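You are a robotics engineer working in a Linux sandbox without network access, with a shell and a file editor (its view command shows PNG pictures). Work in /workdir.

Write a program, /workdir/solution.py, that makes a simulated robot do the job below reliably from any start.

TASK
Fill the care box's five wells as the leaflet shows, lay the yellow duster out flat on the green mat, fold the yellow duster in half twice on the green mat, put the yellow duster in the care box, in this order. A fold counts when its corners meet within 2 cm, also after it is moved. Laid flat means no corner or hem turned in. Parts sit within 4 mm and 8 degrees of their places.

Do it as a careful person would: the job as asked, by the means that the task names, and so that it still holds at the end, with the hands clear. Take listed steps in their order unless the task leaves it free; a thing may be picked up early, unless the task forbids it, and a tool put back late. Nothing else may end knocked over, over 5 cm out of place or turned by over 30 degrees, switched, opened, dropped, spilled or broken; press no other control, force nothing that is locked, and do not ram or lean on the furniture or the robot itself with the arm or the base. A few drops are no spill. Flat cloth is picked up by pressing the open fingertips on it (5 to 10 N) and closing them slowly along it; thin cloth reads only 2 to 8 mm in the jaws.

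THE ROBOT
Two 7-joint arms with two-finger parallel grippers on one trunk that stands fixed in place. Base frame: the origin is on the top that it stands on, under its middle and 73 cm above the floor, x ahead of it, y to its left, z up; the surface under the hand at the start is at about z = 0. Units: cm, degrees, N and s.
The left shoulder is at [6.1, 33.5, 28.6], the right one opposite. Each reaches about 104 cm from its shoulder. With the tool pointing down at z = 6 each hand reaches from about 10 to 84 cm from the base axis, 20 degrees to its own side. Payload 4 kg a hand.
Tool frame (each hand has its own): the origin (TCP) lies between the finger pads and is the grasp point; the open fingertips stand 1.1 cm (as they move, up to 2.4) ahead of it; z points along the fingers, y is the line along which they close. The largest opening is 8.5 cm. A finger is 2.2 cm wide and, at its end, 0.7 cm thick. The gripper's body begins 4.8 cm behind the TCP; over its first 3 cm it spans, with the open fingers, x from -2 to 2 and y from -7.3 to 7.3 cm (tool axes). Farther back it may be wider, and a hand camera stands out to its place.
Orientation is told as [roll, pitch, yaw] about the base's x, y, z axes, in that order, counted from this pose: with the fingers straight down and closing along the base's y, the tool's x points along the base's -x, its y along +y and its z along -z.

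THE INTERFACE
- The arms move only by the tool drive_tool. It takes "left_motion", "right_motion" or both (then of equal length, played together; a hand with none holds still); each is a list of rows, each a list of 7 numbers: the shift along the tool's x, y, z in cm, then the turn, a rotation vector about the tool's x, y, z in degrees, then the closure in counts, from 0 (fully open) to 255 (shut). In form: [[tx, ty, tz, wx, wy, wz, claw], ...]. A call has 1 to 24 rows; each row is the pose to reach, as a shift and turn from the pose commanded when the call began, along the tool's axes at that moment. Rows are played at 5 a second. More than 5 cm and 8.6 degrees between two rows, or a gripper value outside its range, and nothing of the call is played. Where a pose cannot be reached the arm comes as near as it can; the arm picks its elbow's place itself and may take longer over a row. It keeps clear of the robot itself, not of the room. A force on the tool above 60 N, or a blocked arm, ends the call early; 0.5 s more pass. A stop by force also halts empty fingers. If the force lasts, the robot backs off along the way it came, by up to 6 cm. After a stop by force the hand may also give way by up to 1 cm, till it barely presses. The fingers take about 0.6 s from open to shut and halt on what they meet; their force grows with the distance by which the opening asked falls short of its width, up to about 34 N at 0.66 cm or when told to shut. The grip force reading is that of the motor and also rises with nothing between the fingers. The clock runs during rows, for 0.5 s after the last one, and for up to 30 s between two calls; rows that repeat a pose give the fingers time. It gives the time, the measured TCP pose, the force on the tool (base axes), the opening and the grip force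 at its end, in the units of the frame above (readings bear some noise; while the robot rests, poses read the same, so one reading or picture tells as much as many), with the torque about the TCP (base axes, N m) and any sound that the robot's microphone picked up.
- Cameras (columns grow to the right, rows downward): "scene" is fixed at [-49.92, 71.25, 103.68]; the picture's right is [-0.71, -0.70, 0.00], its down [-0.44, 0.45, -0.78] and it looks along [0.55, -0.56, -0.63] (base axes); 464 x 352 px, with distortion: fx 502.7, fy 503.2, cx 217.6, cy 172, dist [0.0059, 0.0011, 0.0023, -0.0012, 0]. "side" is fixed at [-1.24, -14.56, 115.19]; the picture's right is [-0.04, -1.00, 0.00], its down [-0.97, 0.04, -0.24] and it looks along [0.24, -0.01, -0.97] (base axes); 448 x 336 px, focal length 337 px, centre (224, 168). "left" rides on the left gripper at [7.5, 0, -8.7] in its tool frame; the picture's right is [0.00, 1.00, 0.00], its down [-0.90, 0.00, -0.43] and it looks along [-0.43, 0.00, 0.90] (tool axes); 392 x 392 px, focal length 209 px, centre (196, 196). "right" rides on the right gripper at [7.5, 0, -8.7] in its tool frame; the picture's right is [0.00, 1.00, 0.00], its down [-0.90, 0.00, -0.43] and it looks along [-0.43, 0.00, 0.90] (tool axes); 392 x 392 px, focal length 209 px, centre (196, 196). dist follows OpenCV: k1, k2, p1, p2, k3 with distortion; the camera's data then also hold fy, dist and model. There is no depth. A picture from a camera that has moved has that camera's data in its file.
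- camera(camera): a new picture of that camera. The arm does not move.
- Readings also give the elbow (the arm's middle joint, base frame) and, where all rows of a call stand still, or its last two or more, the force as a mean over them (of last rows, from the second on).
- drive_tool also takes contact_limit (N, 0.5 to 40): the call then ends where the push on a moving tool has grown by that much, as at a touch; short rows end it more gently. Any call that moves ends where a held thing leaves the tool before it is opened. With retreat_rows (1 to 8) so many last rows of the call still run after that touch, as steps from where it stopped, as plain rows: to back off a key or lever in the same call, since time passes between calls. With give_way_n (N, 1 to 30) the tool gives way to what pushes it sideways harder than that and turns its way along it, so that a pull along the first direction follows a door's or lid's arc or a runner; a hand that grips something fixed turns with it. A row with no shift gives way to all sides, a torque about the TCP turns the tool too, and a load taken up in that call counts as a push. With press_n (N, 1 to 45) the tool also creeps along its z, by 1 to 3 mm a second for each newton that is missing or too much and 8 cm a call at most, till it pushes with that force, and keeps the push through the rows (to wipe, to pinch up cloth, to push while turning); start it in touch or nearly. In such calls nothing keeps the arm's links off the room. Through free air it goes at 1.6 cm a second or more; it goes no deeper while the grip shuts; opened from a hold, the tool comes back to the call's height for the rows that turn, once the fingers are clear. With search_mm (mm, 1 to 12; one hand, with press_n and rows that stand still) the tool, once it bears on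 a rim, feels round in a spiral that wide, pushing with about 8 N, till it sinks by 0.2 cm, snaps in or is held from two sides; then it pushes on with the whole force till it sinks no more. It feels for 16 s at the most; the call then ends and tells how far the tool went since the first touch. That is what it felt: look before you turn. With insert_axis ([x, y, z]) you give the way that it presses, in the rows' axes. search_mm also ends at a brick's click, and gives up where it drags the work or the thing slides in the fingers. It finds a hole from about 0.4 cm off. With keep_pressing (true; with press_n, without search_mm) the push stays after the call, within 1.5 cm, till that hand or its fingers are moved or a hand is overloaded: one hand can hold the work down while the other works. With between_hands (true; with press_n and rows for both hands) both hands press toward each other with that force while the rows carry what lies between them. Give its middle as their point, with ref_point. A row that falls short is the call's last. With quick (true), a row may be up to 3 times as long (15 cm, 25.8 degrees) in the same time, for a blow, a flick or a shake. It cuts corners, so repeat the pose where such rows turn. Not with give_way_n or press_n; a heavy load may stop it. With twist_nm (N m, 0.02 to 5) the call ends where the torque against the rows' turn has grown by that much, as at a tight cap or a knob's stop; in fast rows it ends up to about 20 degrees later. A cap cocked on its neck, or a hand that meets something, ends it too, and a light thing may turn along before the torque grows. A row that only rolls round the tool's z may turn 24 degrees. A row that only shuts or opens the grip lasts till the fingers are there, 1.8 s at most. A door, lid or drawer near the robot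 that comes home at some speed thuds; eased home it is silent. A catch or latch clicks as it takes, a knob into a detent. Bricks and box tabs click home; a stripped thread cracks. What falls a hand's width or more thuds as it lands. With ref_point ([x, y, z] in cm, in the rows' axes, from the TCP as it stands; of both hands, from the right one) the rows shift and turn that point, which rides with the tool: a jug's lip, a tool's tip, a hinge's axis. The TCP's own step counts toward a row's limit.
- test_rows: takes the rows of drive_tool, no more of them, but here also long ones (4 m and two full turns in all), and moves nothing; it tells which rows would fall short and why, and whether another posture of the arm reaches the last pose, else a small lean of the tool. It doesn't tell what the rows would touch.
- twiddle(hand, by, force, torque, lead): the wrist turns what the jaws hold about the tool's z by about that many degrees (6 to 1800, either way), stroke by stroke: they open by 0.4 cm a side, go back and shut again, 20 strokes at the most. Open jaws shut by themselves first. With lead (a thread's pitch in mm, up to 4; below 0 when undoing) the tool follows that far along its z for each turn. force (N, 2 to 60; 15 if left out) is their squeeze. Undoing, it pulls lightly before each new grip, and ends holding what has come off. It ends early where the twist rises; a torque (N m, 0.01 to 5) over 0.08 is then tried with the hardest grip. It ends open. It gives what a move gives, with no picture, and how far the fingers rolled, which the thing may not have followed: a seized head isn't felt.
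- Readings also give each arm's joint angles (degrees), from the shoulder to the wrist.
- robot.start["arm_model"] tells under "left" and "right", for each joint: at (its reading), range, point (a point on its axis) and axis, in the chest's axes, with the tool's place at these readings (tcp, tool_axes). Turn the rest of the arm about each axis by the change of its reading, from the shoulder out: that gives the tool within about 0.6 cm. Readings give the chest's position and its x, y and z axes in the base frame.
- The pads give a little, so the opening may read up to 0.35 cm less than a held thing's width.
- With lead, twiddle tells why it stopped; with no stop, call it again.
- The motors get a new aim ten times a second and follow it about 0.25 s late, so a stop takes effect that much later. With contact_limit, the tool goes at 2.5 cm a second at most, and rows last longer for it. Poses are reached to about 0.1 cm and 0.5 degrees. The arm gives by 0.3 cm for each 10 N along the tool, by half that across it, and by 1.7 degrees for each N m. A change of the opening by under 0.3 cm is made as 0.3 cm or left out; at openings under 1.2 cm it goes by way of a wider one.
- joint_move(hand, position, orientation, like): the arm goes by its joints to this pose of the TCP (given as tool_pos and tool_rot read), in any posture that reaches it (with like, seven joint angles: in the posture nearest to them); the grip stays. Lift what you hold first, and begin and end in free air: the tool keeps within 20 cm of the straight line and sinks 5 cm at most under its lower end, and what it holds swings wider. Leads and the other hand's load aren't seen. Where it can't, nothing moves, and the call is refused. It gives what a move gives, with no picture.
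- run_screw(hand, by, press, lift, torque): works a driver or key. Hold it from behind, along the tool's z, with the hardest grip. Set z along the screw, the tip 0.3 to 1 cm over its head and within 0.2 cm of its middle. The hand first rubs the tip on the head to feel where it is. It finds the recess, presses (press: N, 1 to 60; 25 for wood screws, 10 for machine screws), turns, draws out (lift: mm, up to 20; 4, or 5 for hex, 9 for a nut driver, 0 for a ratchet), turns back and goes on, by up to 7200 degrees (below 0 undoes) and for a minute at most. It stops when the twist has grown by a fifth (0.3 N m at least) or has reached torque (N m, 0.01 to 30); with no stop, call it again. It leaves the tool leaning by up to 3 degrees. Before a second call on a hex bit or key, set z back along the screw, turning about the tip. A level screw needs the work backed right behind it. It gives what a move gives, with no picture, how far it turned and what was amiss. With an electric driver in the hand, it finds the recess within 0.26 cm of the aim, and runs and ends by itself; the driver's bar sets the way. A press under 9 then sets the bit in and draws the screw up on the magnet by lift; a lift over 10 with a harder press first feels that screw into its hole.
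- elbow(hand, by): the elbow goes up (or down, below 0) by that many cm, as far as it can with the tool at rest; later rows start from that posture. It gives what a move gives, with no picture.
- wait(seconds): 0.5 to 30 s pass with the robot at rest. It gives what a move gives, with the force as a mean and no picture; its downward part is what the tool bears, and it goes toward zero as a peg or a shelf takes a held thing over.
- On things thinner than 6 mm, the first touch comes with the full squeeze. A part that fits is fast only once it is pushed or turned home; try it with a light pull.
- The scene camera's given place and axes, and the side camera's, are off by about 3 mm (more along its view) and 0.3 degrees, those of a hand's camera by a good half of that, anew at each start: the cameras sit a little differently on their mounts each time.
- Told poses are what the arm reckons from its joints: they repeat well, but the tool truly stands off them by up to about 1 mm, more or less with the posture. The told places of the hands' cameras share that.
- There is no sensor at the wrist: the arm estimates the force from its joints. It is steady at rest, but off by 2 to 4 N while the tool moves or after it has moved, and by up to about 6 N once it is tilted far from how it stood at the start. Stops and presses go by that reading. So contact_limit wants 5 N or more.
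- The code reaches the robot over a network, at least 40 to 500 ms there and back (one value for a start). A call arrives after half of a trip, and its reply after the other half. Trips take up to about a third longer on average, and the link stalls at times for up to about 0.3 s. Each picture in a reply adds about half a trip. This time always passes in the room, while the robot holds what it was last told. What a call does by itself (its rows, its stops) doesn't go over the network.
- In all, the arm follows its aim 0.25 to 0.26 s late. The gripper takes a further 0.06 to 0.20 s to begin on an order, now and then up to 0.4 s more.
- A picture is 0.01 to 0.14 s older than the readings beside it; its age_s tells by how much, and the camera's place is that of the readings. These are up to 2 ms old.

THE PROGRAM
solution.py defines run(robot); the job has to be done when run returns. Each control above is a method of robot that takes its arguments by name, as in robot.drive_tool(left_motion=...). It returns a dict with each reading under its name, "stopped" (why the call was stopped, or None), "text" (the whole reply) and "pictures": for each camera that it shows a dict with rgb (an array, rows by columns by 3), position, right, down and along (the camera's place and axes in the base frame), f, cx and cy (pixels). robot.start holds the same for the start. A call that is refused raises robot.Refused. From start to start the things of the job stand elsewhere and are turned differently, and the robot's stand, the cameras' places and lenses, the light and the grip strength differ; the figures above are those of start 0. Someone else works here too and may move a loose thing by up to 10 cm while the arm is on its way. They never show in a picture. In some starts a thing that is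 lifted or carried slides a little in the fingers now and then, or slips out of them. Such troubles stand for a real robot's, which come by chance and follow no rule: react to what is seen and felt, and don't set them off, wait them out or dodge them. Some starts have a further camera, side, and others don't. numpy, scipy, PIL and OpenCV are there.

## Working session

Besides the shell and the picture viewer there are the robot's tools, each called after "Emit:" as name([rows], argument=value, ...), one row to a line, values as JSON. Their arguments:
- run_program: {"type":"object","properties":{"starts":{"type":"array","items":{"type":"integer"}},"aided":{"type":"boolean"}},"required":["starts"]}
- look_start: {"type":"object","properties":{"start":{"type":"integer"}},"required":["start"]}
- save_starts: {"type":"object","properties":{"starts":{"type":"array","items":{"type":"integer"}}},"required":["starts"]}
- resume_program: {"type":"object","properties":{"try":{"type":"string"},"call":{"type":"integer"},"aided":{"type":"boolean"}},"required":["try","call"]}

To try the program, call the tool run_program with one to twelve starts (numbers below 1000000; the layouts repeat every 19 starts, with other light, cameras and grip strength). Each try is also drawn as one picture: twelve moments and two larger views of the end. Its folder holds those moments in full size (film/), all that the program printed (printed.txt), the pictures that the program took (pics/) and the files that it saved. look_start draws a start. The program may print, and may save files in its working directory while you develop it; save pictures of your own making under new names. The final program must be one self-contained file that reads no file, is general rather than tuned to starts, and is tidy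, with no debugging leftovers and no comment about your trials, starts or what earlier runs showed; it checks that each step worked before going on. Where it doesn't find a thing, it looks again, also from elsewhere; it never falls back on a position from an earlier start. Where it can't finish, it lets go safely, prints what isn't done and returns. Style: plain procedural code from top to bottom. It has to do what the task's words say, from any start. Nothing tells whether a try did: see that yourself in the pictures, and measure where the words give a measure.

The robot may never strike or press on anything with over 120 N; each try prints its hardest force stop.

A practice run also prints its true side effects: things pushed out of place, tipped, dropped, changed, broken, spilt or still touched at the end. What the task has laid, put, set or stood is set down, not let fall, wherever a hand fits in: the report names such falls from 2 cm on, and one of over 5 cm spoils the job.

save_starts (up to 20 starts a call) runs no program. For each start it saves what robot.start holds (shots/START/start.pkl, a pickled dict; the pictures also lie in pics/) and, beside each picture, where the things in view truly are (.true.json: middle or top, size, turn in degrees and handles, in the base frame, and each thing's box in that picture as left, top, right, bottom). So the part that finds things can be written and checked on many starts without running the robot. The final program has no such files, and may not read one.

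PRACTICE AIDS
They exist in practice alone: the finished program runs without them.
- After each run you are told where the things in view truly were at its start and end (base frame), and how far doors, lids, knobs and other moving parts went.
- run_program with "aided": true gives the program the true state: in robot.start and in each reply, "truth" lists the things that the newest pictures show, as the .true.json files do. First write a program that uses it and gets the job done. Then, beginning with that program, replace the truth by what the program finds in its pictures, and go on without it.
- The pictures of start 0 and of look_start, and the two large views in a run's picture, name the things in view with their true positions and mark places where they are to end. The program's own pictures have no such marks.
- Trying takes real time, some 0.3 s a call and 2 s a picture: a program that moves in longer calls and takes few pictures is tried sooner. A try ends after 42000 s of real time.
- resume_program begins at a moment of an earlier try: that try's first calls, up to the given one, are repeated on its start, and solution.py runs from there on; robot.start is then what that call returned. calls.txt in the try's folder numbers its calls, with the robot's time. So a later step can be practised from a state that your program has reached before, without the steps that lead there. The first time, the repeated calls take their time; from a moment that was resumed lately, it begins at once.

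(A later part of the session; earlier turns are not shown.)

```bash
cd /workdir; cat s/motion.py; cat s/debug.py
```

```text
"""Fills the care box's wells, spreads the duster, folds it twice and puts it in the box."""
import cv2
import numpy as np
from scipy import ndimage, spatial
from scipy.spatial.transform import Rotation as Rot

UP = np.array([0.0, 0.0, 1.0])
HANDS = ('left', 'right')
SHOULDER = {'left': np.array([6.0, 33.0, 28.6]), 'right': np.array([6.0, -33.0, 28.6])}
UPPER_ARM, FOREARM, WRIST = 42.1, 31.4, 30.95
TIP = 2.35                                  # fingertips ahead of the TCP, jaws half shut or less
EYE = np.array([7.5, 0.0, -8.7])            # hand camera in the tool frame
ZERO_POSE = np.diag([-1.0, 1.0, -1.0])
SHUT = 255

S = {}                                      # robot, newest readings, commanded poses, things found


class Failed(Exception):
    """A step could not be done."""


# ---------------------------------------------------------------- geometry

def unit(v):
    return np.asarray(v, float) / np.linalg.norm(v)


def wrap(angle):
    return (angle + 180) % 360 - 180


def heading(v):
    return float(np.degrees(np.arctan2(v[1], v[0])))


def way(angle):
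    return np.array([np.cos(np.radians(angle)), np.sin(np.radians(angle)), 0.0])


def at(p, z):
    return np.array([p[0], p[1], z], float)


def dist(a, b):
    return float(np.hypot(a[0] - b[0], a[1] - b[1]))


def turn(axis, angle):
    return Rot.from_rotvec(unit(axis) * angle, degrees=True).as_matrix()


def downward(yaw, tilt=0):
    """Tool axes with the camera on the side yaw, the fingers tilted toward that side about their closing line."""
    c, s = np.cos(np.radians(tilt)), np.sin(np.radians(tilt))
    return np.stack([c * way(yaw) + s * UP, way(yaw - 90), s * way(yaw) - c * UP], axis=1)


def lean_and_yaw(R):
    axis = np.cross(-UP, R[:, 2])
    size = np.linalg.norm(axis)
    lean = axis / size * np.arctan2(size, -R[2, 2]) if size > 1e-9 else axis
    return lean, heading(Rot.from_rotvec(-lean).apply(R[:, 0]))


def ring(centre, radius, z, count=16):
    a = np.linspace(0, 2 * np.pi, count, endpoint=False)
    return np.stack([centre[0] + radius * np.cos(a), centre[1] + radius * np.sin(a), np.full(count, float(z))], axis=1)


def frame(centre, yaw, length, width, z, step=1.0):
    """Points along the sides of a level rectangle, counterclockwise."""
    corners = [at(centre, z) + u * length / 2 * way(yaw) + v * width / 2 * way(yaw + 90)
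               for u, v in ((1, 1), (-1, 1), (-1, -1), (1, -1), (1, 1))]
    return np.vstack([np.linspace(a, b, int(np.ceil(dist(a, b) / step)), endpoint=False)
                      for a, b in zip(corners, corners[1:])])


# ---------------------------------------------------------------- the arms

def posture(hand, p, R):
    """Elbow-up joint angles for a pose, and the distance from shoulder to wrist."""
    w = p - WRIST * R[:, 2] - SHOULDER[hand]
    span = np.linalg.norm(w)
    a, b, d = UPPER_ARM, FOREARM, np.clip(span, 12, UPPER_ARM + FOREARM - 0.01)
    q1 = np.arctan2(w[1], w[0])
    q2 = np.arccos(w[2] / span) - np.arccos((a * a + d * d - b * b) / (2 * a * d))
    q4 = np.pi - np.arccos((a * a + b * b - d * d) / (2 * a * b))
    M = (turn(UP, np.degrees(q1)) @ turn([0, 1, 0], np.degrees(q2 + q4))).T @ R * [-1, -1, 1]
    q5, q6, q7 = np.arctan2(M[1, 2], M[0, 2]), np.arccos(np.clip(M[2, 2], -1, 1)), np.arctan2(M[2, 1], -M[2, 0])
    s = 1 if hand == 'left' else -1
    return np.degrees([-s * q1, q2, 0, q4, s * q5, q6, s * q7]), span


def slack(hand, p, R):
    """How far inside its comfortable range the arm is at a pose, in cm; below 0 when outside."""
    q, span = posture(hand, p, R)
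    return min(span - 27.5, 70.5 - span, (105 - q[5]) / 3, (166 - abs(q[6])) / 8, (150 - abs(q[4])) / 8)


def reading(hand, name):
    return S['last'][hand + '_' + name]


def measured(hand):
    R = Rot.from_euler('xyz', reading(hand, 'tool_rot'), degrees=True).as_matrix() @ ZERO_POSE
    return np.array(reading(hand, 'tool_pos'), float), R


def claw(gap):
    return float(np.interp(gap, [0, 4.17, 5.24, 8.52], [229, 126.5, 100, 0]))


def begin(robot):
    S.update(robot=robot, last=robot.start, parts={}, seated=set(), held=[])
    if 'clock' not in robot.start: S['last'] = robot.wait(seconds=0.5)  #D
    S['aim'] = {hand: measured(hand) for hand in HANDS}
    S['claw'] = {hand: claw(reading(hand, 'finger_gap')) for hand in HANDS}


def rows_for(hand, path):
    p0, R0 = S['aim'][hand]
    return [[*map(float, R0.T @ (p - p0)), *map(float, Rot.from_matrix(R0.T @ R).as_rotvec(degrees=True)), float(c)]
            for p, R, c in path]


def play(paths, **options):
    """Plays rows, given for each hand as (position, axes, closure). Returns whether all were reached.

    Rows count from the commanded pose. The note of that is set right whenever a hand has come to rest.
    """
    count = max(len(path) for path in paths.values())
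    for k in range(0, count, 24):
        part = {hand: (path + path[-1:] * (count - len(path)))[k:k + 24] for hand, path in paths.items()}
        reply = S['last'] = S['robot'].drive_tool(**{h + '_motion': rows_for(h, part[h]) for h in part}, **options)
        S['calls'] += 1  #D
        short = bool(reply['stopped']) or 'short' in reply['text']
        if short: log('SHORT', *[measured(h)[0] for h in part], ' '.join(l[:130] for l in said(reply) if 'allow a turn' not in l))  #D
        for hand, path in part.items():
            p, R, S['claw'][hand] = path[-1]
            here, axes = measured(hand)
            resting = len(path) > 1 and np.allclose(path[-2][0], p) and np.allclose(path[-2][1], R)
            if not short and 'press_n' not in options and np.linalg.norm(here - p) > 0.6: log('LAG', hand, p, here - p)  #D
            if 'press_n' in options and not reply['stopped']:
                p, R = here + 0.03 * options['press_n'] * axes[:, 2], axes
            elif short or resting:
                p, R = here, axes
            S['aim'][hand] = (p, R)
        if short:
            return False
    return True


def move(ways, step=4.5, hold=0, **options):
    """Moves the hands together through waypoints (position, axes[, closure])."""
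    count = max(len(w) for w in ways.values())
    points = {hand: [(*S['aim'][hand], S['claw'][hand])] for hand in ways}
    for hand, w in ways.items():
        for goal in w + w[-1:] * (count - len(w)):
            points[hand].append((goal[0], goal[1], goal[2] if len(goal) > 2 else points[hand][-1][2]))
    spins = {h: [Rot.from_matrix(a[1].T @ b[1]).as_rotvec() for a, b in zip(P, P[1:])] for h, P in points.items()}
    costs = [max(max(np.linalg.norm(P[i + 1][0] - P[i][0]) / step, np.degrees(np.linalg.norm(spins[h][i])) / 8, 1e-3)
                 for h, P in points.items()) for i in range(count)]
    ends = np.concatenate([[0], np.cumsum(costs)])
    paths = {hand: [] for hand in ways}
    for t in np.linspace(0, ends[-1], int(np.ceil(ends[-1])) + 1)[1:]:
        i = min(np.searchsorted(ends, t) - 1, count - 1)
        f = (t - ends[i]) / costs[i]
        for hand, P in points.items():
            R = P[i][1] @ Rot.from_rotvec(spins[hand][i] * f).as_matrix()
            paths[hand].append((P[i][0] + f * (P[i + 1][0] - P[i][0]), R, P[i + 1][2]))
    return play({hand: path + path[-1:] * hold for hand, path in paths.items()}, **options)


def stay(hands, closures, rises=None, **options):
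    """Works the jaws on the spot, or straight above it."""
    rises = [0] * len(closures) if rises is None else rises
    return play({h: [(S['aim'][h][0] + z * UP, S['aim'][h][1], c) for c, z in zip(closures, rises)] for h in hands},
                **options)


def settle(hand, pose, step=2.5):
    """Brings a hand to rest at a pose, as exactly as its readings tell."""
    for _ in range(3):
        move({hand: [pose]}, step=step, hold=2)
        if np.linalg.norm(S['aim'][hand][0] - pose[0]) < 0.06:
            break


def reachable(ways):
    """Whether the hands can go together through their poses."""
    S['calls'] += 1  #D
    try:
        text = S['robot'].test_rows(**{hand + '_motion': rows_for(hand, [(*pose[:2], 0) for pose in poses])
                                       for hand, poses in ways.items()})['text']
    except S['robot'].Refused as e:
        log('TEST REFUSED', e)  #D
        return False
    if 'short' in text: log('TEST', text[:200])  #D
    return 'short' not in text


def route(hand, start, goal, bow=0, count=8):
    """Waypoints on which the wrist swings round the shoulder and the last joint keeps off its stop, bowed sideways."""
    ends = []
    for p, R in (start, goal):
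        w = p - WRIST * R[:, 2] - SHOULDER[hand]
        lean, yaw = lean_and_yaw(R)
        ends.append([np.hypot(w[0], w[1]), heading(w), p[2], wrap(yaw - heading(w)), *turn(UP, -heading(w)) @ lean])
    poses = []
    for k, (radius, bearing, z, yaw, *lean) in enumerate(np.linspace(*ends, count + 1)[1:], 1):
        R = turn(UP, bearing) @ Rot.from_rotvec(lean).as_matrix() @ downward(yaw)
        aside = bow * np.sin(np.pi * k / count) * way(heading(goal[0] - start[0]) + 90)
        poses.append((at(SHOULDER[hand] + radius * way(bearing) + WRIST * R[:, 2] + aside, z), R))
    return poses


def raised(pose, z):
    return at(pose[0], max(pose[0][2], z)), pose[1]


def repose(hand, pose):
    """Goes to a pose by the joints, ending elbow-up. Returns whether the arm did."""
    p, R = pose
    angles = Rot.from_matrix(R @ ZERO_POSE).as_euler('xyz', degrees=True)
    try:
        S['last'] = S['robot'].joint_move(hand=hand, position=p.tolist(), orientation=angles.tolist(),
                                          like=posture(hand, p, R)[0].tolist())
    except S['robot'].Refused as e:
        log('REFUSED', hand, p, e)  #D
        return False
    S['calls'] += 1  #D
    S['last'] = S['robot'].wait(seconds=0.5)
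    S['calls'] += 1  #D
    S['aim'][hand] = measured(hand)
    return np.linalg.norm(S['aim'][hand][0] - p) < 1.5


def askew(hand):
    """How far the joints have wandered from the elbow-up posture, in degrees."""
    return np.abs(posture(hand, *measured(hand))[0] - reading(hand, 'joint angles')).max()


def straighten(hand):
    """Brings an arm whose hand is in free air back to the elbow-up posture, if it has wandered far from it."""
    if askew(hand) > 60:
        show(hand, 'ASKEW')  #D
        repose(hand, S['aim'][hand])


def ways_to(hand, goal, height=16, count=8):
    """Lists of waypoints to a pose, clear of the leaflet and no lower than height on the way."""
    start = raised(S['aim'][hand], height)
    for bow in (0, 12, -12, 24, -24):
        path = route(hand, start, raised(goal, height), bow, count)
        if all(clearance(*pose, 8.5, leaflet()) > 0.5 for pose in path):
            yield [start] + path + [goal]


def free_way(hand, goal, height=16):
    """The first way to a pose that the arm can follow, or None."""
    return next((path for path in ways_to(hand, goal, height) if reachable({hand: path})), None)


def travel(hand, goal, height=16):
    """Takes an empty hand to a pose, opening it on the way. Returns whether it got there."""
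    path = free_way(hand, goal, height)
    if path and move({hand: path[:1] + [(*pose, 0) for pose in path[1:]]}):
        return True
    move({hand: [raised(S['aim'][hand], 26)]})
    stay([hand], [0])
    return repose(hand, raised(goal, 26)) and move({hand: [goal]})


def park(hand):
    """Takes a hand out of the other one's way."""
    p, yaw = ([36, 52, 30], 25) if hand == 'left' else ([24, -70, 32], -60)
    pose = np.array(p, float), downward(yaw)
    if np.linalg.norm(S['aim'][hand][0] - p) > 3:
        travel(hand, pose)
    straighten(hand)


def other(hand):
    return HANDS[hand == 'left']


def eye_pose(hand, eye, yaw, tilt=0):
    """The pose that puts a hand's camera at eye, or as near below it as the arm reaches."""
    for drop in range(0, 30, 2):
        for more in (0, 6, 12, 18, 24):
            R = downward(yaw, tilt + more)
            z = eye[2] - drop
            p = at(eye, z) - way(yaw) * z * np.tan(np.radians(more)) - R @ EYE
            if slack(hand, p, R) >= 0:
                return p, R
    return None


def picture(hand, tag=None):
    reply = S['robot'].camera(camera=hand)
    keep(reply, hand, tag)  #D
    return study(reply['pictures'][hand], measured(hand), reading(hand, 'finger_gap'))


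import pickle, time
np.set_printoptions(precision=2, suppress=True, linewidth=200)
T0 = time.time(); S.update(calls=0, n=0, truth={})
def log(*a):
    with open('log.txt', 'a') as f:
        print('[%5.1f|%4.0f|%d]' % (S['last']['clock'], time.time() - T0, S['calls']), *a, file=f)
def said(r):
    return [l for l in r['text'].split('\n') if not l.startswith(('left_', 'right_', 'chest', 'clock', 'truth'))]
def keep(r, cam, tag):
    S['calls'] += 1; S['n'] += 1
    for t in r.get('truth') or []: S['truth'][t['name'] + (' top' if 'top' in t else '')] = t
    pickle.dump({'pic': r['pictures'][cam], 'truth': r.get('truth'), 'read': {k: v for k, v in S['last'].items() if k not in ('pictures', 'truth', 'text')}}, open('p%02d_%s.pkl' % (S['n'], tag or cam), 'wb'))
def show(h, tag=''):
    r = S['last']
    log(tag, h, r[h + '_tool_pos'], 'F', r[h + '_wrist_force'], 'gap', r[h + '_finger_gap'], 'gf', r[h + '_grip_force'], 'q', np.round(r[h + '_joint angles']).astype(int))
def shows(hands, tag=''):
    for h in hands: show(h, tag)
def true(name):
    for t in S['last'].get('truth') or []: S['truth'][t['name'] + (' top' if 'top' in t else '')] = t
    return S['truth'].get(name)
def du(tag=''):
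    t = true('yellow duster')
    if t: log(tag, 'duster', t['own_corners'], t['top_z'], t['lies_open'])
NAMES = {'jar': 'beeswax jar', 'bottle': 'oak oil bottle', 'green pot': 'green touch-up pot', 'blue pot': 'blue touch-up pot', 'cork': 'cork block'}
def told(name):
    t = true(NAMES[name])
    log('found', name, S['parts'][name], t and (t['centre'], t['yaw'], t['tilt']), np.round(S['fit'][:2], 2))


def pairs(tag):
    t = true('yellow duster')
    if t:
        C = np.array(t['own_corners']); log('RESULT', tag, sorted(round(float(np.linalg.norm(C[i] - C[j])), 1) for i in range(4) for j in range(i)))
```

```bash
cd /workdir; cat s/cloth.py
```

```text
# ---------------------------------------------------------------- seeing the duster

SIDE = 31.2                                 # of the duster
NEAREST = 15.0                              # hanging cloth is clear of the robot's feet from here on
THIN, TWO_LAYERS = 0.1, 0.32                # the least that the jaws read on it
CELL, PACE = 0.2, 0.25                      # grain of a top view; step along an outline


def on_mat(x, y, z=0):
    return S['mat'][0] + turn(UP, S['mat'][1]) @ [x, y, z]


def yellow(rgb):
    r, g, b = np.moveaxis(blur(rgb, 0.8), -1, 0)
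    excess = (r + g) / 2 - b
    purity = excess / (r + 10)
    core = (purity > 0.45) & (g > 0.65 * r) & (g < 1.05 * r) & (excess > 40)
    if core.sum() < 50:
        return core
    return (r > 0.97 * g) & (g > 0.65 * r) & ((excess > 0.5 * np.median(excess[core])) | (purity > 0.42) & (excess > 25))


def trace(pic, centre, z=0.4):
    """The duster in a picture: its outline counterclockwise, how creased it looks along that, and whether all is in view."""
    steps = np.arange(-44, 44, CELL)
    places = np.stack(np.meshgrid(centre[0] + steps, centre[1] + steps, [z], indexing='ij'), axis=-1)[:, :, 0]
    uv = project(pic, places)
    rgb, shown = sample(pic['rgb'].astype(np.float32), uv), sample(pic['open'], uv) > 0.9
    mask = cv2.morphologyEx((yellow(rgb) & shown).astype(np.uint8), cv2.MORPH_CLOSE, np.ones((3, 3)))
    loop = max(cv2.findContours(mask, cv2.RETR_EXTERNAL, cv2.CHAIN_APPROX_NONE)[0], key=cv2.contourArea, default=None)
    if loop is None or cv2.contourArea(loop) * CELL ** 2 < 60:
        return None
    inner = cv2.erode(cv2.drawContours(np.zeros_like(mask), [loop], 0, 1, -1), np.ones((5, 5))).astype(np.float32)

    def local_mean(image, cm):
        return blur(image * inner, cm / CELL) / (blur(inner, cm / CELL) + 1e-6)

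    tone = np.log(rgb + 25)
    creases = local_mean(sum(np.abs(local_mean(t, 0.3) - local_mean(t, 1.2)) for t in (tone[..., 1], tone[..., 2])), 2)
    cells = tuple(loop[::-1, 0, ::-1].T)
    line = ndimage.gaussian_filter1d(np.column_stack([places[cells], creases[cells]]), 1.5, axis=0, mode='wrap')
    line = line if area(line) > 0 else line[::-1]
    run = np.cumsum(np.linalg.norm((line - np.roll(line, 1, 0))[:, :2], axis=1))
    line = np.stack([np.interp(np.arange(0, run[-1], PACE), run, column, period=run[-1]) for column in line.T], axis=1)
    return dict(outline=line[:, :3] * [1, 1, 0], creases=line[:, 3], whole=cv2.erode(shown * np.uint8(1), np.ones((5, 5)))[cells].all())


def area(outline):
    return float(np.sum(outline[:, 0] * np.roll(outline[:, 1], -1) - outline[:, 1] * np.roll(outline[:, 0], -1)) / 2)


def bends(outline, near, far):
    """At each point of an outline: the inner angle between the stretches near to far cm either way, and its middle heading."""
    back, on = (np.roll(outline, s * int(far / PACE), 0) - np.roll(outline, s * int(near / PACE), 0) for s in (1, -1))
    angle = np.degrees(np.arctan2(np.cross(on, back)[:, 2], (on * back).sum(axis=1))) % 360
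    return angle, np.degrees(np.arctan2(on[:, 1], on[:, 0])) + angle / 2


def tips(outline):
    angle = bends(outline, 0, 2)[0]
    return np.flatnonzero((angle == ndimage.minimum_filter1d(angle, 21, mode='wrap')) & (angle < 145))


def rectangle(outline):
    """The least rectangle round an outline: its middle, its yaw, its depth along that and its width."""
    yaw = (cv2.minAreaRect(outline[:, :2].astype(np.float32))[2] + 45) % 90 - 45
    local = outline @ turn(UP, yaw)
    return turn(UP, yaw) @ (local.max(axis=0) + local.min(axis=0)) / 2, yaw, *np.ptp(local, axis=0)[:2]


def corners(outline):
    """Where the lines along an outline's four sides meet: far left, near left, near right, far right."""
    ends = np.linalg.norm(frame(*rectangle(outline), 0, 99)[:, None] - outline, axis=2).argmin(axis=1)
    lines = []
    for a, b in zip(np.roll(ends, 1), ends):
        run = outline[(a + np.arange(10, max((b - a) % len(outline) - 10, 12))) % len(outline), :2]
        normal = np.linalg.svd(run - run.mean(axis=0))[2][1]
        lines.append([*normal, -normal @ run.mean(axis=0)])
    meets = np.cross(lines, np.roll(lines, -1, 0))
    return meets / (meets[:, 2:] + 1e-9) * [1, 1, 0]


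def measures(outline):
    """An outline's sides (far, left, near, right), and how far it stays from each of their corners."""
    points = corners(outline)
    return np.linalg.norm(points - np.roll(points, 1, 0), axis=1), np.linalg.norm(points[:, None] - outline, axis=2).min(axis=1)


def lies_on_mat(outline):
    return np.abs((outline - S['mat'][0]) @ turn(UP, S['mat'][1]))[:, :2].max() < 21


def stand_by(hand):
    """Takes a hand off the mat."""
    if hand == 'left':
        park(hand)
    else:
        travel(hand, leaning(hand, at([24, S['mat'][0][1] - 36], 24), 0))


def look_at_duster(centre, height=52, hand='left', tag='look'):
    """The whole duster from above. Looks from other places till it is in view."""
    z, elsewhere = max(centre[2], 0.4), [on_mat(-4, 26), on_mat(0, 0), on_mat(2, -30), on_mat(10, 24), on_mat(-16, 40)]
    for attempt in range(8):
        stand_by(other(hand))
        pose = eye_pose(hand, at(centre, height), 0, 8)
        shape = pose and travel(hand, pose) and trace(picture(hand, tag), centre, z)
        if shape and (shape['whole'] or attempt > 2):
            du(tag); log('area %.0f' % area(shape['outline']), 'sides, cuts', *(m.round(1) for m in measures(shape['outline'])))  #D
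            for either in HANDS:
                straighten(either)
            return shape
        log('LOOK AGAIN', centre, bool(pose), bool(shape))  #D
        centre = rectangle(shape['outline'])[0] if shape else elsewhere[attempt % len(elsewhere)]
        hand, height = 'left' if centre[1] > on_mat(0, -20)[1] else 'right', min(height + 10, 52)
    raise Failed('the duster is nowhere to be seen')


# ---------------------------------------------------------------- holding cloth

def at_tips(tip, R):
    """The pose in which the lowest edge of the fingertips is at the height of tip."""
    return tip - TIP * R[:, 2] + 1.1 * abs(R[2, 0]) * UP, R


def leaning(hand, tip, yaw, away=ORIGIN):
    """A pose for the fingertips, the wrist leaning by the vector away (degrees) and along the arm as its reach needs."""
    base = Rot.from_rotvec(np.cross(UP, away), degrees=True).as_matrix() @ downward(yaw)
    side, best = np.cross(tip - SHOULDER[hand], UP), (-np.inf, None)
    for angle in sorted(range(-44, 70, 2), key=abs):
        pose = at_tips(tip, turn(side, angle) @ base)
        best = max(best, (slack(hand, *pose), pose), key=lambda b: b[0])
        if best[0] > 1:
            break
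    return best[1]


def limbs(hand, p, R):
    """Balls (x, y, z, radius) that cover a hand, its camera and its arm."""
    local = np.array([[0, 1.6, 0, 1.6], [0, -1.6, 0, 1.6], [0, 3.5, -5.5, 2.8], [0, -3.5, -5.5, 2.8], [7.5, 0, -10.5, 3.4],
                      *([0, 0, -z, 4.4] for z in (10, 15, 20, 25, WRIST))])
    q = np.radians(posture(hand, p, R)[0])
    wrist = p - WRIST * R[:, 2]
    elbow = SHOULDER[hand] + UPPER_ARM * (np.sin(q[1]) * way(heading(wrist - SHOULDER[hand])) + np.cos(q[1]) * UP)
    return np.vstack([np.column_stack([p + local[:, :3] @ R.T, local[:, 3]]), np.linspace([*wrist, 4.6], [*elbow, 5], 6)[1:],
                      np.linspace([*elbow, 5], [*SHOULDER[hand], 5.5], 7)[1:]])


def hold_poses(hand, grip, keys):
    """A hand's poses for keys (middle, spin, widening) of a pair of hands; grip is its (offset from their middle, yaw)."""
    offset, yaw = grip
    span, poses = 2 * np.linalg.norm(offset), []
    for middle, spin, more in keys:
        out = turn(UP, spin) @ offset * 2 / max(span, 1)
        tip = middle + out * (span + more) / 2
        across = np.clip(1.8 * (tip[1] - 12), 0, 36) * np.clip((tip[2] - 1.2) / 7, 0, 1) * (hand == 'right') * out[0] ** 2
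        poses.append(leaning(hand, tip, yaw + spin, out * np.clip(1.5 * (25 - span - more), 0, 19) + across * way(-90)))
    return poses


def pinch_choices(hand, spot, middle, keys, points):
    """The ways for a hand to pinch at a spot (place, closing line, strictness) and to follow keys, as (cost, pose, yaw, balls)."""
    place, closing, strictness = spot
    choices = []
    for yaw in closing + 90 + np.arange(0, 360, 15):
        cost = strictness * abs(wrap(2 * (yaw - closing - 90))) / 2
        later = hold_poses(hand, (at(place - middle, 0), yaw), keys) if cost < 100 else None
        if later is None or any(slack(hand, *pose) < 0 or clearance(*pose, 4, points) < 0.5 for pose in later):
            continue
        rolls = [posture(hand, *pose)[0][6] for pose in later]
        for tilt in (0, 8, -8, 16, -16, 24, -24, 32, -32, 40):
            p, R = at_tips(place, downward(yaw, tilt))
            roll = np.array([posture(hand, p, R)[0][6]] + rolls)
            if (min(slack(hand, p + z * UP, R) for z in (0, 7)) >= 0 and np.abs(np.diff(roll)).max(initial=0) < 170
                    and clearance(p, R, 5, points) > 0.5):
                strain = abs(tilt) + 0.04 * np.abs(roll).max() + 0.5 * max(0, np.abs(roll).max() - 130)
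                choices.append((cost + strain, (p, R), yaw, [limbs(hand, *pose) for pose in [(p, R)] + later]))
    return sorted(choices, key=lambda choice: choice[0])[:70]


def plan_pinch(spots, lift, lay, margin):
    """The cheapest way for one hand or both to pinch at spots and to follow the keys of lift and lay clear of each other."""
    middle, points = np.mean([spot[0] for spot in spots.values()], axis=0), obstacles()
    choices = [pinch_choices(hand, spot, middle, [lift[-1], lay[-1]], points) for hand, spot in spots.items()]
    if not all(choices):
        return dict(cost=np.inf)
    costs = np.array([choice[0] for choice in choices[0]])
    if len(choices) == 2:
        a, b = (np.array([choice[3] for choice in c]) for c in choices)
        room = np.array([(np.linalg.norm(balls[:, :, None, :3] - b[:, :, None, :, :3], axis=-1)
                          - balls[:, :, None, 3] - b[:, :, None, :, 3]).min(axis=(1, 2, 3)) for balls in a])
        costs = costs[:, None] + [choice[0] for choice in choices[1]] + np.where(room < 1.5, np.inf, 8 * np.maximum(0, margin - room))
    best = {hand: c[k] for hand, c, k in zip(spots, choices, np.unravel_index(np.argmin(costs), costs.shape))}
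    return dict(cost=costs.min(), lift=lift, lay=lay, poses={hand: choice[1] for hand, choice in best.items()},
                grips={hand: (at(spots[hand][0] - middle, 0), choice[2]) for hand, choice in best.items()})


def reach_down(plan, gap):
    """Sets the fingertips just above the cloth, if the arms can follow the whole plan. Returns whether it did."""
    if plan['cost'] == np.inf:
        return False
    poses = plan['poses']
    log('GRIPS', *(p + TIP * R[:, 2] for p, R in poses.values()), 'cost %.0f spin %.0f' % (plan['cost'], plan['lift'][-1][1]), *[(round(wrap(g[1])), round(np.degrees(np.arcsin(poses[h][1][2, 0])))) for h, g in plan['grips'].items()])  #D
    ways = {}
    for hand, (p, R) in poses.items():
        beside = p + 9 * UP + unit(SHOULDER[hand] * [0, 1, 0]) * 10 * (len(poses) - 1)
        path = next(ways_to(hand, (beside if slack(hand, beside, R) > 0 else p + 9 * UP, R)), None)
        if path is None:
            return False
        ways[hand] = path[:-1] + [(p + 6 * UP, R, claw(gap))]
    return (reachable({hand: path + [poses[hand]] + hold_poses(hand, plan['grips'][hand], plan['lift'] + plan['lay'])
                       for hand, path in ways.items()})
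            and move(ways, hold=2) and move({hand: [(p + 0.3 * UP, R)] for hand, (p, R) in poses.items()}, step=2.5))


def pinch(hands, gap, force, shift=ORIGIN):
    """Presses the open fingertips on the cloth, shuts them along it while the hands shift, and lifts a little."""
    for wait in (3, 0, 0):
        shares = [0] * wait + list(np.linspace(0, 1, 7)[1:]) + [1]
        closures = [claw(gap * (1 - f)) for f in shares[:-2]] + [SHUT] * 2
        if play({hand: [(S['aim'][hand][0] + f * gap * shift, S['aim'][hand][1], c) for f, c in zip(shares, closures)]
                 for hand in hands}, press_n=force):
            break
        gap = max(reading(hand, 'finger_gap') for hand in hands)
    pinched = [reading(hand, 'finger_gap') for hand in hands]  #D
    play({hand: [(measured(hand)[0] + z * UP, S['aim'][hand][1], SHUT) for z in (0.2, 0.2, 0.7, 1.4, 2.2, 2.2)] for hand in hands})
    log('pinched', pinched, [reading(hand, 'finger_gap') for hand in hands], 'gap %.1f F %.0f' % (gap, force))  #D


def holds_cloth(hands):
    return all(reading(hand, 'finger_gap') > THIN for hand in hands)


def release(hands, gap=4.5):
    stay(hands, [claw(gap)] * 7, [0, 0, 0, 1, 3, 6, 10])


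def take_cloth(poses, centre, gap, force, least=0.15):
    """Pinches the cloth in each hand; one whose jaws read under least tries again farther in. Returns whether all hold some."""
    pinch(list(poses), gap, force)
    for hand, (p, R) in poses.items():
        for attempt in (1, 2, 3):
            if reading(hand, 'finger_gap') < (least if hand == 'right' else 0.15):
                stay([hand], [claw(gap + 0.3 * attempt)] * 3, [-0.8, -0.8, 0.5])
                move({hand: [(p + 0.5 * attempt * way(heading(centre - p)) + 0.3 * UP, R)]}, step=1)
                pinch([hand], gap + 0.3 * attempt, force + 2)
    if holds_cloth(poses):
        return True
    release(list(poses))
    return False


def swing(grips, keys, step=4.5, **options):
    """Takes the hands through keys (middle, spin, widening), also if one loses the cloth. Returns whether they got through."""
    fine = [keys[0]]
    for a, b in zip(keys, keys[1:]):
        count = int(np.ceil(max(np.linalg.norm(b[0] - a[0]) / 9, abs(b[1] - a[1]) / 20, abs(b[2] - a[2]) / 6, 0.1)))
        fine += [[u + (v - u) * (k + 1) / count for u, v in zip(a, b)] for k in range(count)]
    ways = {hand: hold_poses(hand, grip, fine) for hand, grip in grips.items()}
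    for _ in range(3):
        if move(ways, step=step, **options):
            return True
        if 'left the tool' not in S['last']['text'] or 'contact_limit' in options:
            break
        nearest = np.argmin(sum(np.linalg.norm([p - S['aim'][hand][0] for p, R in ways[hand]], axis=1) for hand in ways))
        ways = {hand: path[nearest:] for hand, path in ways.items()}
    return False


def lift_keys(start, top, spin, more=0):
    """Keys from the table up to top, turning by spin on the way."""
    return [(at(start, 8), 0, 0), (at(0.7 * start + 0.3 * top, 0.75 * top[2] + 1), 0.3 * spin, 0),
            (at(0.3 * start + 0.7 * top, top[2] + 1), 0.7 * spin, more), (top, spin, more)]


def lay_way(end, toward, length, run):
    """Places through which the top of a hanging cloth goes, so that its lower hem trails and it comes to lie straight."""
    return [at(end - s * way(toward), z) for s, z in ((run, length + 2.5), (run - 7, length - 2), (4, 2.6), (0, 1.1))]


def plan_lay(spots, places, spin, more=0, margin=5):
    start = np.mean([spot[0] for spot in spots.values()], axis=0)
    return plan_pinch(spots, lift_keys(start, places[0], spin, more), [(place, spin, more) for place in places[1:]], margin)


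def lay(grips, keys):
    """Draws the hanging cloth down onto the table."""
    if not swing(grips, keys, step=3.2):
        swing(grips, keys[-1:], step=3.2)


# ---------------------------------------------------------------- spreading the duster

def tip_spot(outline, index):
    """A place for a pinch just inside a point of the outline, and the heading inward there."""
    angle, inward = (values[index] for values in bends(outline, 0.75, 4))
    depth = np.clip(1.7 / np.sin(np.radians(min(angle, 180)) / 2), 1.9, 3)
    return at(outline[index] + depth * way(inward), 0.3), inward


def hem_spot(outline, index, sense, depth, strictness):
    """A spot for a pinch across the edge that leaves a point of the outline counterclockwise (sense 1) or clockwise."""
    angle = bends(outline, 0.75, 4)[0][index]
    if angle < 65:
        place, inward = tip_spot(outline, index)
        return place, inward, 0.3
    run = outline[(index + sense * np.arange(4, 20)) % len(outline)]
    along = unit(run[-4:].mean(axis=0) - run[:4].mean(axis=0))
    inward = sense * np.cross(UP, along)
    start = run.mean(axis=0) + along * (along @ (outline[index] - run.mean(axis=0)))
    aside = np.clip(1.7 + depth / np.tan(np.radians(min(angle, 120))), 0.5, 3)
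    return at(start + aside * along + depth * inward, 0.3), heading(inward), strictness


def thin_ends(shape):
    """Points of the outline that stand out and look like one layer; the best first."""
    outline = shape['outline']
    merit = np.linalg.norm(outline - outline.mean(axis=0), axis=1) - 200 * shape['creases']
    merit -= [max([0] + [9 - dist(point, place) for place in S['held']]) for point in outline]
    peaks = np.flatnonzero(merit == ndimage.maximum_filter1d(merit, 41, mode='wrap'))
    near = [min(tips(outline), key=lambda k: dist(outline[k], outline[peak]), default=peak) for peak in peaks]
    return [k if dist(outline[k], outline[peak]) < 3 else peak
            for _, k, peak in sorted(zip(-merit[peaks], near, peaks))]


def drag_out(shape):
    """Hangs the duster from one point and trails it across the mat, so that a corner comes last. Returns whether it did."""
    outline = shape['outline']
    places = [on_mat(2, y, z) for y, z in ((33, 45), (14, 32), (-11, 3), (-14, 1.2))]
    for index in thin_ends(shape)[:4]:
        place, inward = tip_spot(outline, index)
        spots = [hem_spot(outline, index, sense, 2.3, 0.5) for sense in (1, -1)] if S['aligned'] else [(place, inward + 90, 0.3)]
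        plan = min((plan_lay({'left': spot}, places, 0) for spot in spots), key=lambda plan: plan['cost'])
        if reach_down(plan, 3.6):
            S.update(held=[place], trail=90, repeats=0)
            if not take_cloth(plan['poses'], outline.mean(axis=0), 3.6, 7):
                return False
            swing(plan['grips'], plan['lift'], hold=1)
            lay(plan['grips'], [(on_mat(2, 25, 41), 0, 0)] + plan['lay'])
            release(['left'])
            S['held'] = [places[-1]]
            return True
    return False


def hem_pairs(shape):
    """Stretches (cost, from, to) of the outline that may be a hem, with a corner at one end at least; the likeliest first."""
    outline, count, ends = shape['outline'], len(shape['outline']), tips(shape['outline'])
    doubt = 100 * shape['creases'] + 10
    doubt[ends] += np.minimum(0.3 * np.abs(bends(outline, 0, 2)[0][ends] - 100), 9) - 10
    depth = outline @ way(S['trail'])
    doubt[ends] -= 4 * (depth[ends] > depth.max() - 3)
    pairs = set()
    for a in ends:
        for sense in (1, -1):
            options = []
            for steps in range(int(14 / PACE), min(int(40 / PACE), count // 2)):
                run = (a + sense * np.arange(steps + 1)) % count
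                b, chord = run[-1], outline[run[-1]] - outline[a]
                span = np.linalg.norm(chord)
                if 15 < span < 33.5 and (b in ends or steps % 6 == 0):
                    bulge = sense * np.cross(outline[run] - outline[a], chord / span)[:, 2]
                    held = sum(any(dist(outline[k], place) < 7 for place in S['held']) for k in (a, b))
                    parallel = abs(chord @ way(S['trail'])) < 0.5 * span
                    cost = (doubt[a] + doubt[b] + 0.5 * min(doubt[a], doubt[b]) + 3 * bulge.max() - 3 * bulge.min()
                            + max(0, 30.5 - span) + (0, 0, 12)[held] + 5 * S['repeats'] * parallel * (span < 29.5)
                            + 15 * sum(dist(outline[k], place) < 5 for k in (a, b) for place in S['missed']))
                    options.append((round(cost, 1), *(a, b)[::sense]))
            pairs.update(sorted(options)[:1])
    return sorted(pairs)


def hem_plans(outline, a, b, gap):
    """The ways for both hands to take a stretch of the outline and to lay the duster out behind it, the stretch leading."""
    out = heading(outline[b] - outline[a]) - 90
    spots = []
    for k, sense in ((a, 1), (b, -1)):
        place, inward = tip_spot(outline, k)
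        if area(outline) > 0.55 * SIDE ** 2 or S['aligned']:
            spots.append(hem_spot(outline, k, sense, gap / 2 + S['inset'], 0.8 if area(outline) > 0.55 * SIDE ** 2 else 0.5))
        else:
            spots.append((place, inward + 90 * (k in tips(outline)), 0.3))
    span = dist(spots[0][0], spots[1][0])
    length = float(np.hypot(27.7, max(0, 27 - span)))
    for toward, (right, left) in ((0, spots), (180, spots[::-1])):
        spin = wrap(toward - out)
        x = max(on_mat(13.5, 0)[0], NEAREST + length + 9) if toward == 0 else max(on_mat(-13.5, 0)[0], NEAREST + 6)
        places = lay_way(at([x, on_mat(0, max(span, 24) / 2 - 14)[1]], 0), toward, length, length + 9)
        if abs(spin) < 125:
            plan = plan_lay({'left': left, 'right': right}, places, spin)
            yield dict(plan, cost=plan['cost'] + 0.1 * abs(spin), span=span, toward=toward, ends=outline[[a, b]])


def draw_taut(plan):
    """Moves the left hand away from the right one till the cloth pulls on that. Returns by how much."""
    top, spin, _ = plan['lift'][-1]
    most, rest = 33 - plan['span'], reading('right', 'wrist_force')[1]
    p, R = measured('left')
    for _ in range(3):
        done = swing({'left': plan['grips']['left']}, [(top + most / 2 * way(90), spin, most)], step=0.5, contact_limit=5)
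        pull = reading('right', 'wrist_force')[1] - rest
        log('pull %.1f' % pull, [reading(h, 'finger_gap') for h in HANDS])  #D
        if done or pull > 1.3 or not holds_cloth(HANDS):
            break
    after = measured('left')
    more = (after[0] + TIP * after[1][:, 2] - p - TIP * R[:, 2])[1]
    log('taut %.1f -> %.1f' % (plan['span'], plan['span'] + more))  #D
    return more - 0.8


def open_along(outs, first, last, drag=0, force=4):
    """Opens the jaws with the fingertips pressed on the cloth: the inner finger stays, the outer one strokes outward."""
    gaps = [first] * 2 + list(np.linspace(max(first, 1.3), last, int(1.5 * last))) + [last] * 3
    more = [0] * (len(gaps) - 3) + [drag / 2, drag, drag]
    play({hand: [(S['aim'][hand][0] + ((g - first) / 2 + d) * out - 0.15 * max(0, g - 4) * UP, S['aim'][hand][1], claw(g) if g else SHUT)
                 for g, d in zip(gaps, more)] for hand, out in outs.items()}, press_n=force)
    stay(list(outs), [claw(last)] * 4, [1, 3, 6, 10])


def finish(toward, tilt, back, iron):
    d = way(toward)
    tips_now = {hand: S['aim'][hand][0] + TIP * S['aim'][hand][1][:, 2] for hand in HANDS}
    axes = {hand: S['aim'][hand][1] for hand in HANDS}
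    move({hand: [at_tips(at(tips_now[hand] - 0.7 * back * d, 1.05), turn(np.cross(d, UP), tilt) @ axes[hand])] for hand in HANDS}, step=0.7)
    picture('left', 'side1')
    if iron:
        move({hand: [at_tips(at(tips_now[hand] - back * d, 0.55), axes[hand])] for hand in HANDS}, step=0.7)
        open_along({hand: d for hand in HANDS}, 0, 5, back)
    else:
        out = turn(np.cross(d, UP), tilt) @ d * (tilt > 0)
        play({hand: [(S['aim'][hand][0] + g / 2 * out + z * UP, S['aim'][hand][1], claw(g))
                     for g, z in ((1.5, 0), (3, 0), (4.5, 0), (4.5, 0), (4.5, 1), (4.5, 3), (4.5, 6), (4.5, 10))] for hand in HANDS})
    picture('left', 'side2')


def smooth_corners(outline):
    points = corners(outline)
    for pair in ((0, 3), (1, 2)):
        outs = {hand: unit(points[k] - points.mean(axis=0)) for hand, k in zip(HANDS, pair)}
        spots = {hand: (at(points[k] - 5.5 * outs[hand], 0.3), heading(outs[hand]), 2) for hand, k in zip(HANDS, pair)}
        keys = [(at(spots['left'][0] + spots['right'][0], 16) / 2, 0, 0)]
        if reach_down(plan_pinch(spots, keys, keys, 5), 1.3):
            open_along(outs, 1.3, 6.8)


def lay_out(shape):
    """Lifts the duster by its likeliest hem, draws that taut and lays the rest out behind it. Returns whether it did."""
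    outline = shape['outline']
    gap, force = 4.2, 7
    S['inset'], *ending = S['vary']() if area(outline) > 0.7 * SIDE ** 2 else (0.3, 0, 0, False)
    pairs = hem_pairs(shape)[:5]
    log('pairs', [(float(c), outline[a][:2].round().tolist(), outline[b][:2].round().tolist()) for c, a, b in pairs[:3]])  #D
    plans = []
    for cost, a, b in pairs:
        if sum(rank < cost for rank, plan in plans) < 3:
            plans += [(cost + 0.08 * plan['cost'], plan) for plan in hem_plans(outline, a, b, gap)]
    plan = next((plan for _, plan in sorted(plans, key=lambda p: p[0]) if reach_down(plan, gap)), None)
    if plan is None:
        return False
    log('LAY span %.1f to %d' % (plan['span'], plan['toward']), 'var', S['inset'], *ending, 0)  #D
    if not take_cloth(plan['poses'], outline.mean(axis=0), gap, force):
        S['missed'] += list(plan['ends'])
        return False
    swing(plan['grips'], plan['lift'], hold=2)
    more = draw_taut(plan) if plan['span'] < 26.8 and holds_cloth(HANDS) else np.clip(27.9 - plan['span'], 0.2, 0.6)
    du('hang')  #D
    lay(plan['grips'], [(at(place, max(place[2], 2.3)) + more / 2 * way(90), spin, more) for place, spin, _ in plan['lay']])
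    du('laid')  #D
    square = holds_cloth(HANDS) and all(abs(S['aim'][hand][1][0, 1]) > 0.9 for hand in HANDS)
    if square: log('IRON')  #D
    finish(plan['toward'], *(ending if square else (0, 0, False)))
    S.update(held=[measured(hand)[0] for hand in HANDS], trail=plan['toward'] + 180, missed=[],
             repeats=(S['repeats'] if abs(plan['lift'][-1][1]) < 40 else 0) + 1)
    return True


def is_flat(outline):
    sides, cuts = measures(outline)
    return sides.min() > 30 and cuts.max() < 0.9 and area(outline) > 940 and lies_on_mat(outline)


def spread(shape):
    """Lays the duster out flat on the mat. Returns its outline."""
    S.update(held=[], missed=[], trail=90, repeats=0)
    stalls = 0
    for n in range(S.get('most', 20)):
        sides, cuts = measures(shape['outline'])
        if area(shape['outline']) > 915 and sides.min() > 29 and S['smooth'] > 0:
            S['smooth'] -= 1
            smooth_corners(shape['outline'])
            shape = look_at_duster(on_mat(0, 0), tag='smooth%d' % n)
        if n >= 6 and is_flat(shape['outline']) or n == 9:
            return shape['outline']
        share = area(shape['outline']) / SIDE ** 2
        hang = share < 0.45 and stalls % 4 == 0 or len(S['missed']) > 4
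        done = drag_out(shape) if hang else lay_out(shape)
        if not done:
            S['missed'] += [ORIGIN]
        elif hang:
            S['missed'] = []
        stalls = stalls + done if share < 0.45 else 1
        shape = look_at_duster(on_mat(2, 5 * hang) if done else rectangle(shape['outline'])[0], tag='op%d' % n)
    raise Failed('the duster does not come to lie flat')


# ---------------------------------------------------------------- folding and stowing the duster

def fold(left, right, end, toward, gap, force, least):
    """Lifts the duster at two places, so that its halves hang together, and lays it down with that crease leading."""
    closing = heading(left - right) - 90
    places = lay_way(end, toward, 14.2, S['run'])
    spots = {'left': (left, closing, 5), 'right': (right, closing, 5)}
    plans = (plan_lay(spots, places, wrap(toward - closing), 0.2, margin) for margin in (6, 9))
    plan = next((plan for plan in plans if reach_down(plan, gap)), None)
    if plan and take_cloth(plan['poses'], (left + right) / 2, gap, force, least):
        du('ridge')  #D
        swing(plan['grips'], plan['lift'], step=3.2, hold=1)
        du('hang')  #D
        lay(plan['grips'], plan['lay'])
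        du('laid')  #D
        release(HANDS, 5)


def fold_once(outline):
    """Folds the flat duster across. The middle of each side is measured from the hem that was not pinched."""
    far_left, near_left, near_right, far_right = corners(outline)
    sense = -np.sign(way(S['trail'])[0])
    left, right = ((far + near) / 2 + sense * unit(far - near) * max(0, SIDE - dist(far, near)) / 2
                   for far, near in ((far_left, near_left), (far_right, near_right)))
    inward = 2 * unit(right - left)
    fold(at(left + inward, 0.3), at(right - inward, 0.3), on_mat(11, -3), 0, 4.6, 7, 0.15)
    return look_at_duster(on_mat(4.6, -3), 38, tag='fold1')


def fold_again(outline):
    far_left, near_left, near_right, far_right = corners(outline)
    far, near = (far_left + far_right) / 2, (near_left + near_right) / 2
    inward = unit(near - far)
    fold(at(far + 2.3 * inward, 0.55), at(near - 2 * inward, 0.55), on_mat(4.6, -16), -90, *S['fold2'], TWO_LAYERS)
    return look_at_duster(on_mat(4.6, -10, 0.7), 32, 'right', tag='fold2')


def is_folded(outline, depth, width):
    sides, cuts = measures(outline)
    return np.abs(sides - [width, depth, width, depth]).max() < 2.5 and cuts.max() < 2.5


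def stow(outline):
    """Takes the packet by its second crease, one finger holding it down while the other sweeps under, and trails it into the box."""
    far_left, near_left, near_right, far_right = corners(outline)
    yaw = heading(far_right - near_right)
    place = (far_right + near_right) / 2 + 1.6 * way(yaw + 90)
    p, R = at_tips(at(place, 0.9), turn(way(yaw), 7) @ downward(yaw))
    spin = S['box'][1] - yaw
    keys = [(in_box([3.1, y, z]), spin, 0) for y, z in ((10, 8), (0, 7), (-4, 4), (-5.5, 2.4))]
    plan = dict(cost=0, poses={'right': (p, R)}, grips={'right': (ORIGIN, yaw)}, lift=[(at(place, 6), 0, 0)], lay=keys)
    if reach_down(plan, 4.6):
        pinch(['right'], 4.6, 14, way(yaw + 90) / 2)
        if holds_cloth(['right']):
            swing(plan['grips'], plan['lift'] + keys, step=2.5)
        release(['right'], 5)
    return look_at_duster(in_box([3.1, 0, 1.4]), 34, 'right', tag='stow')
```

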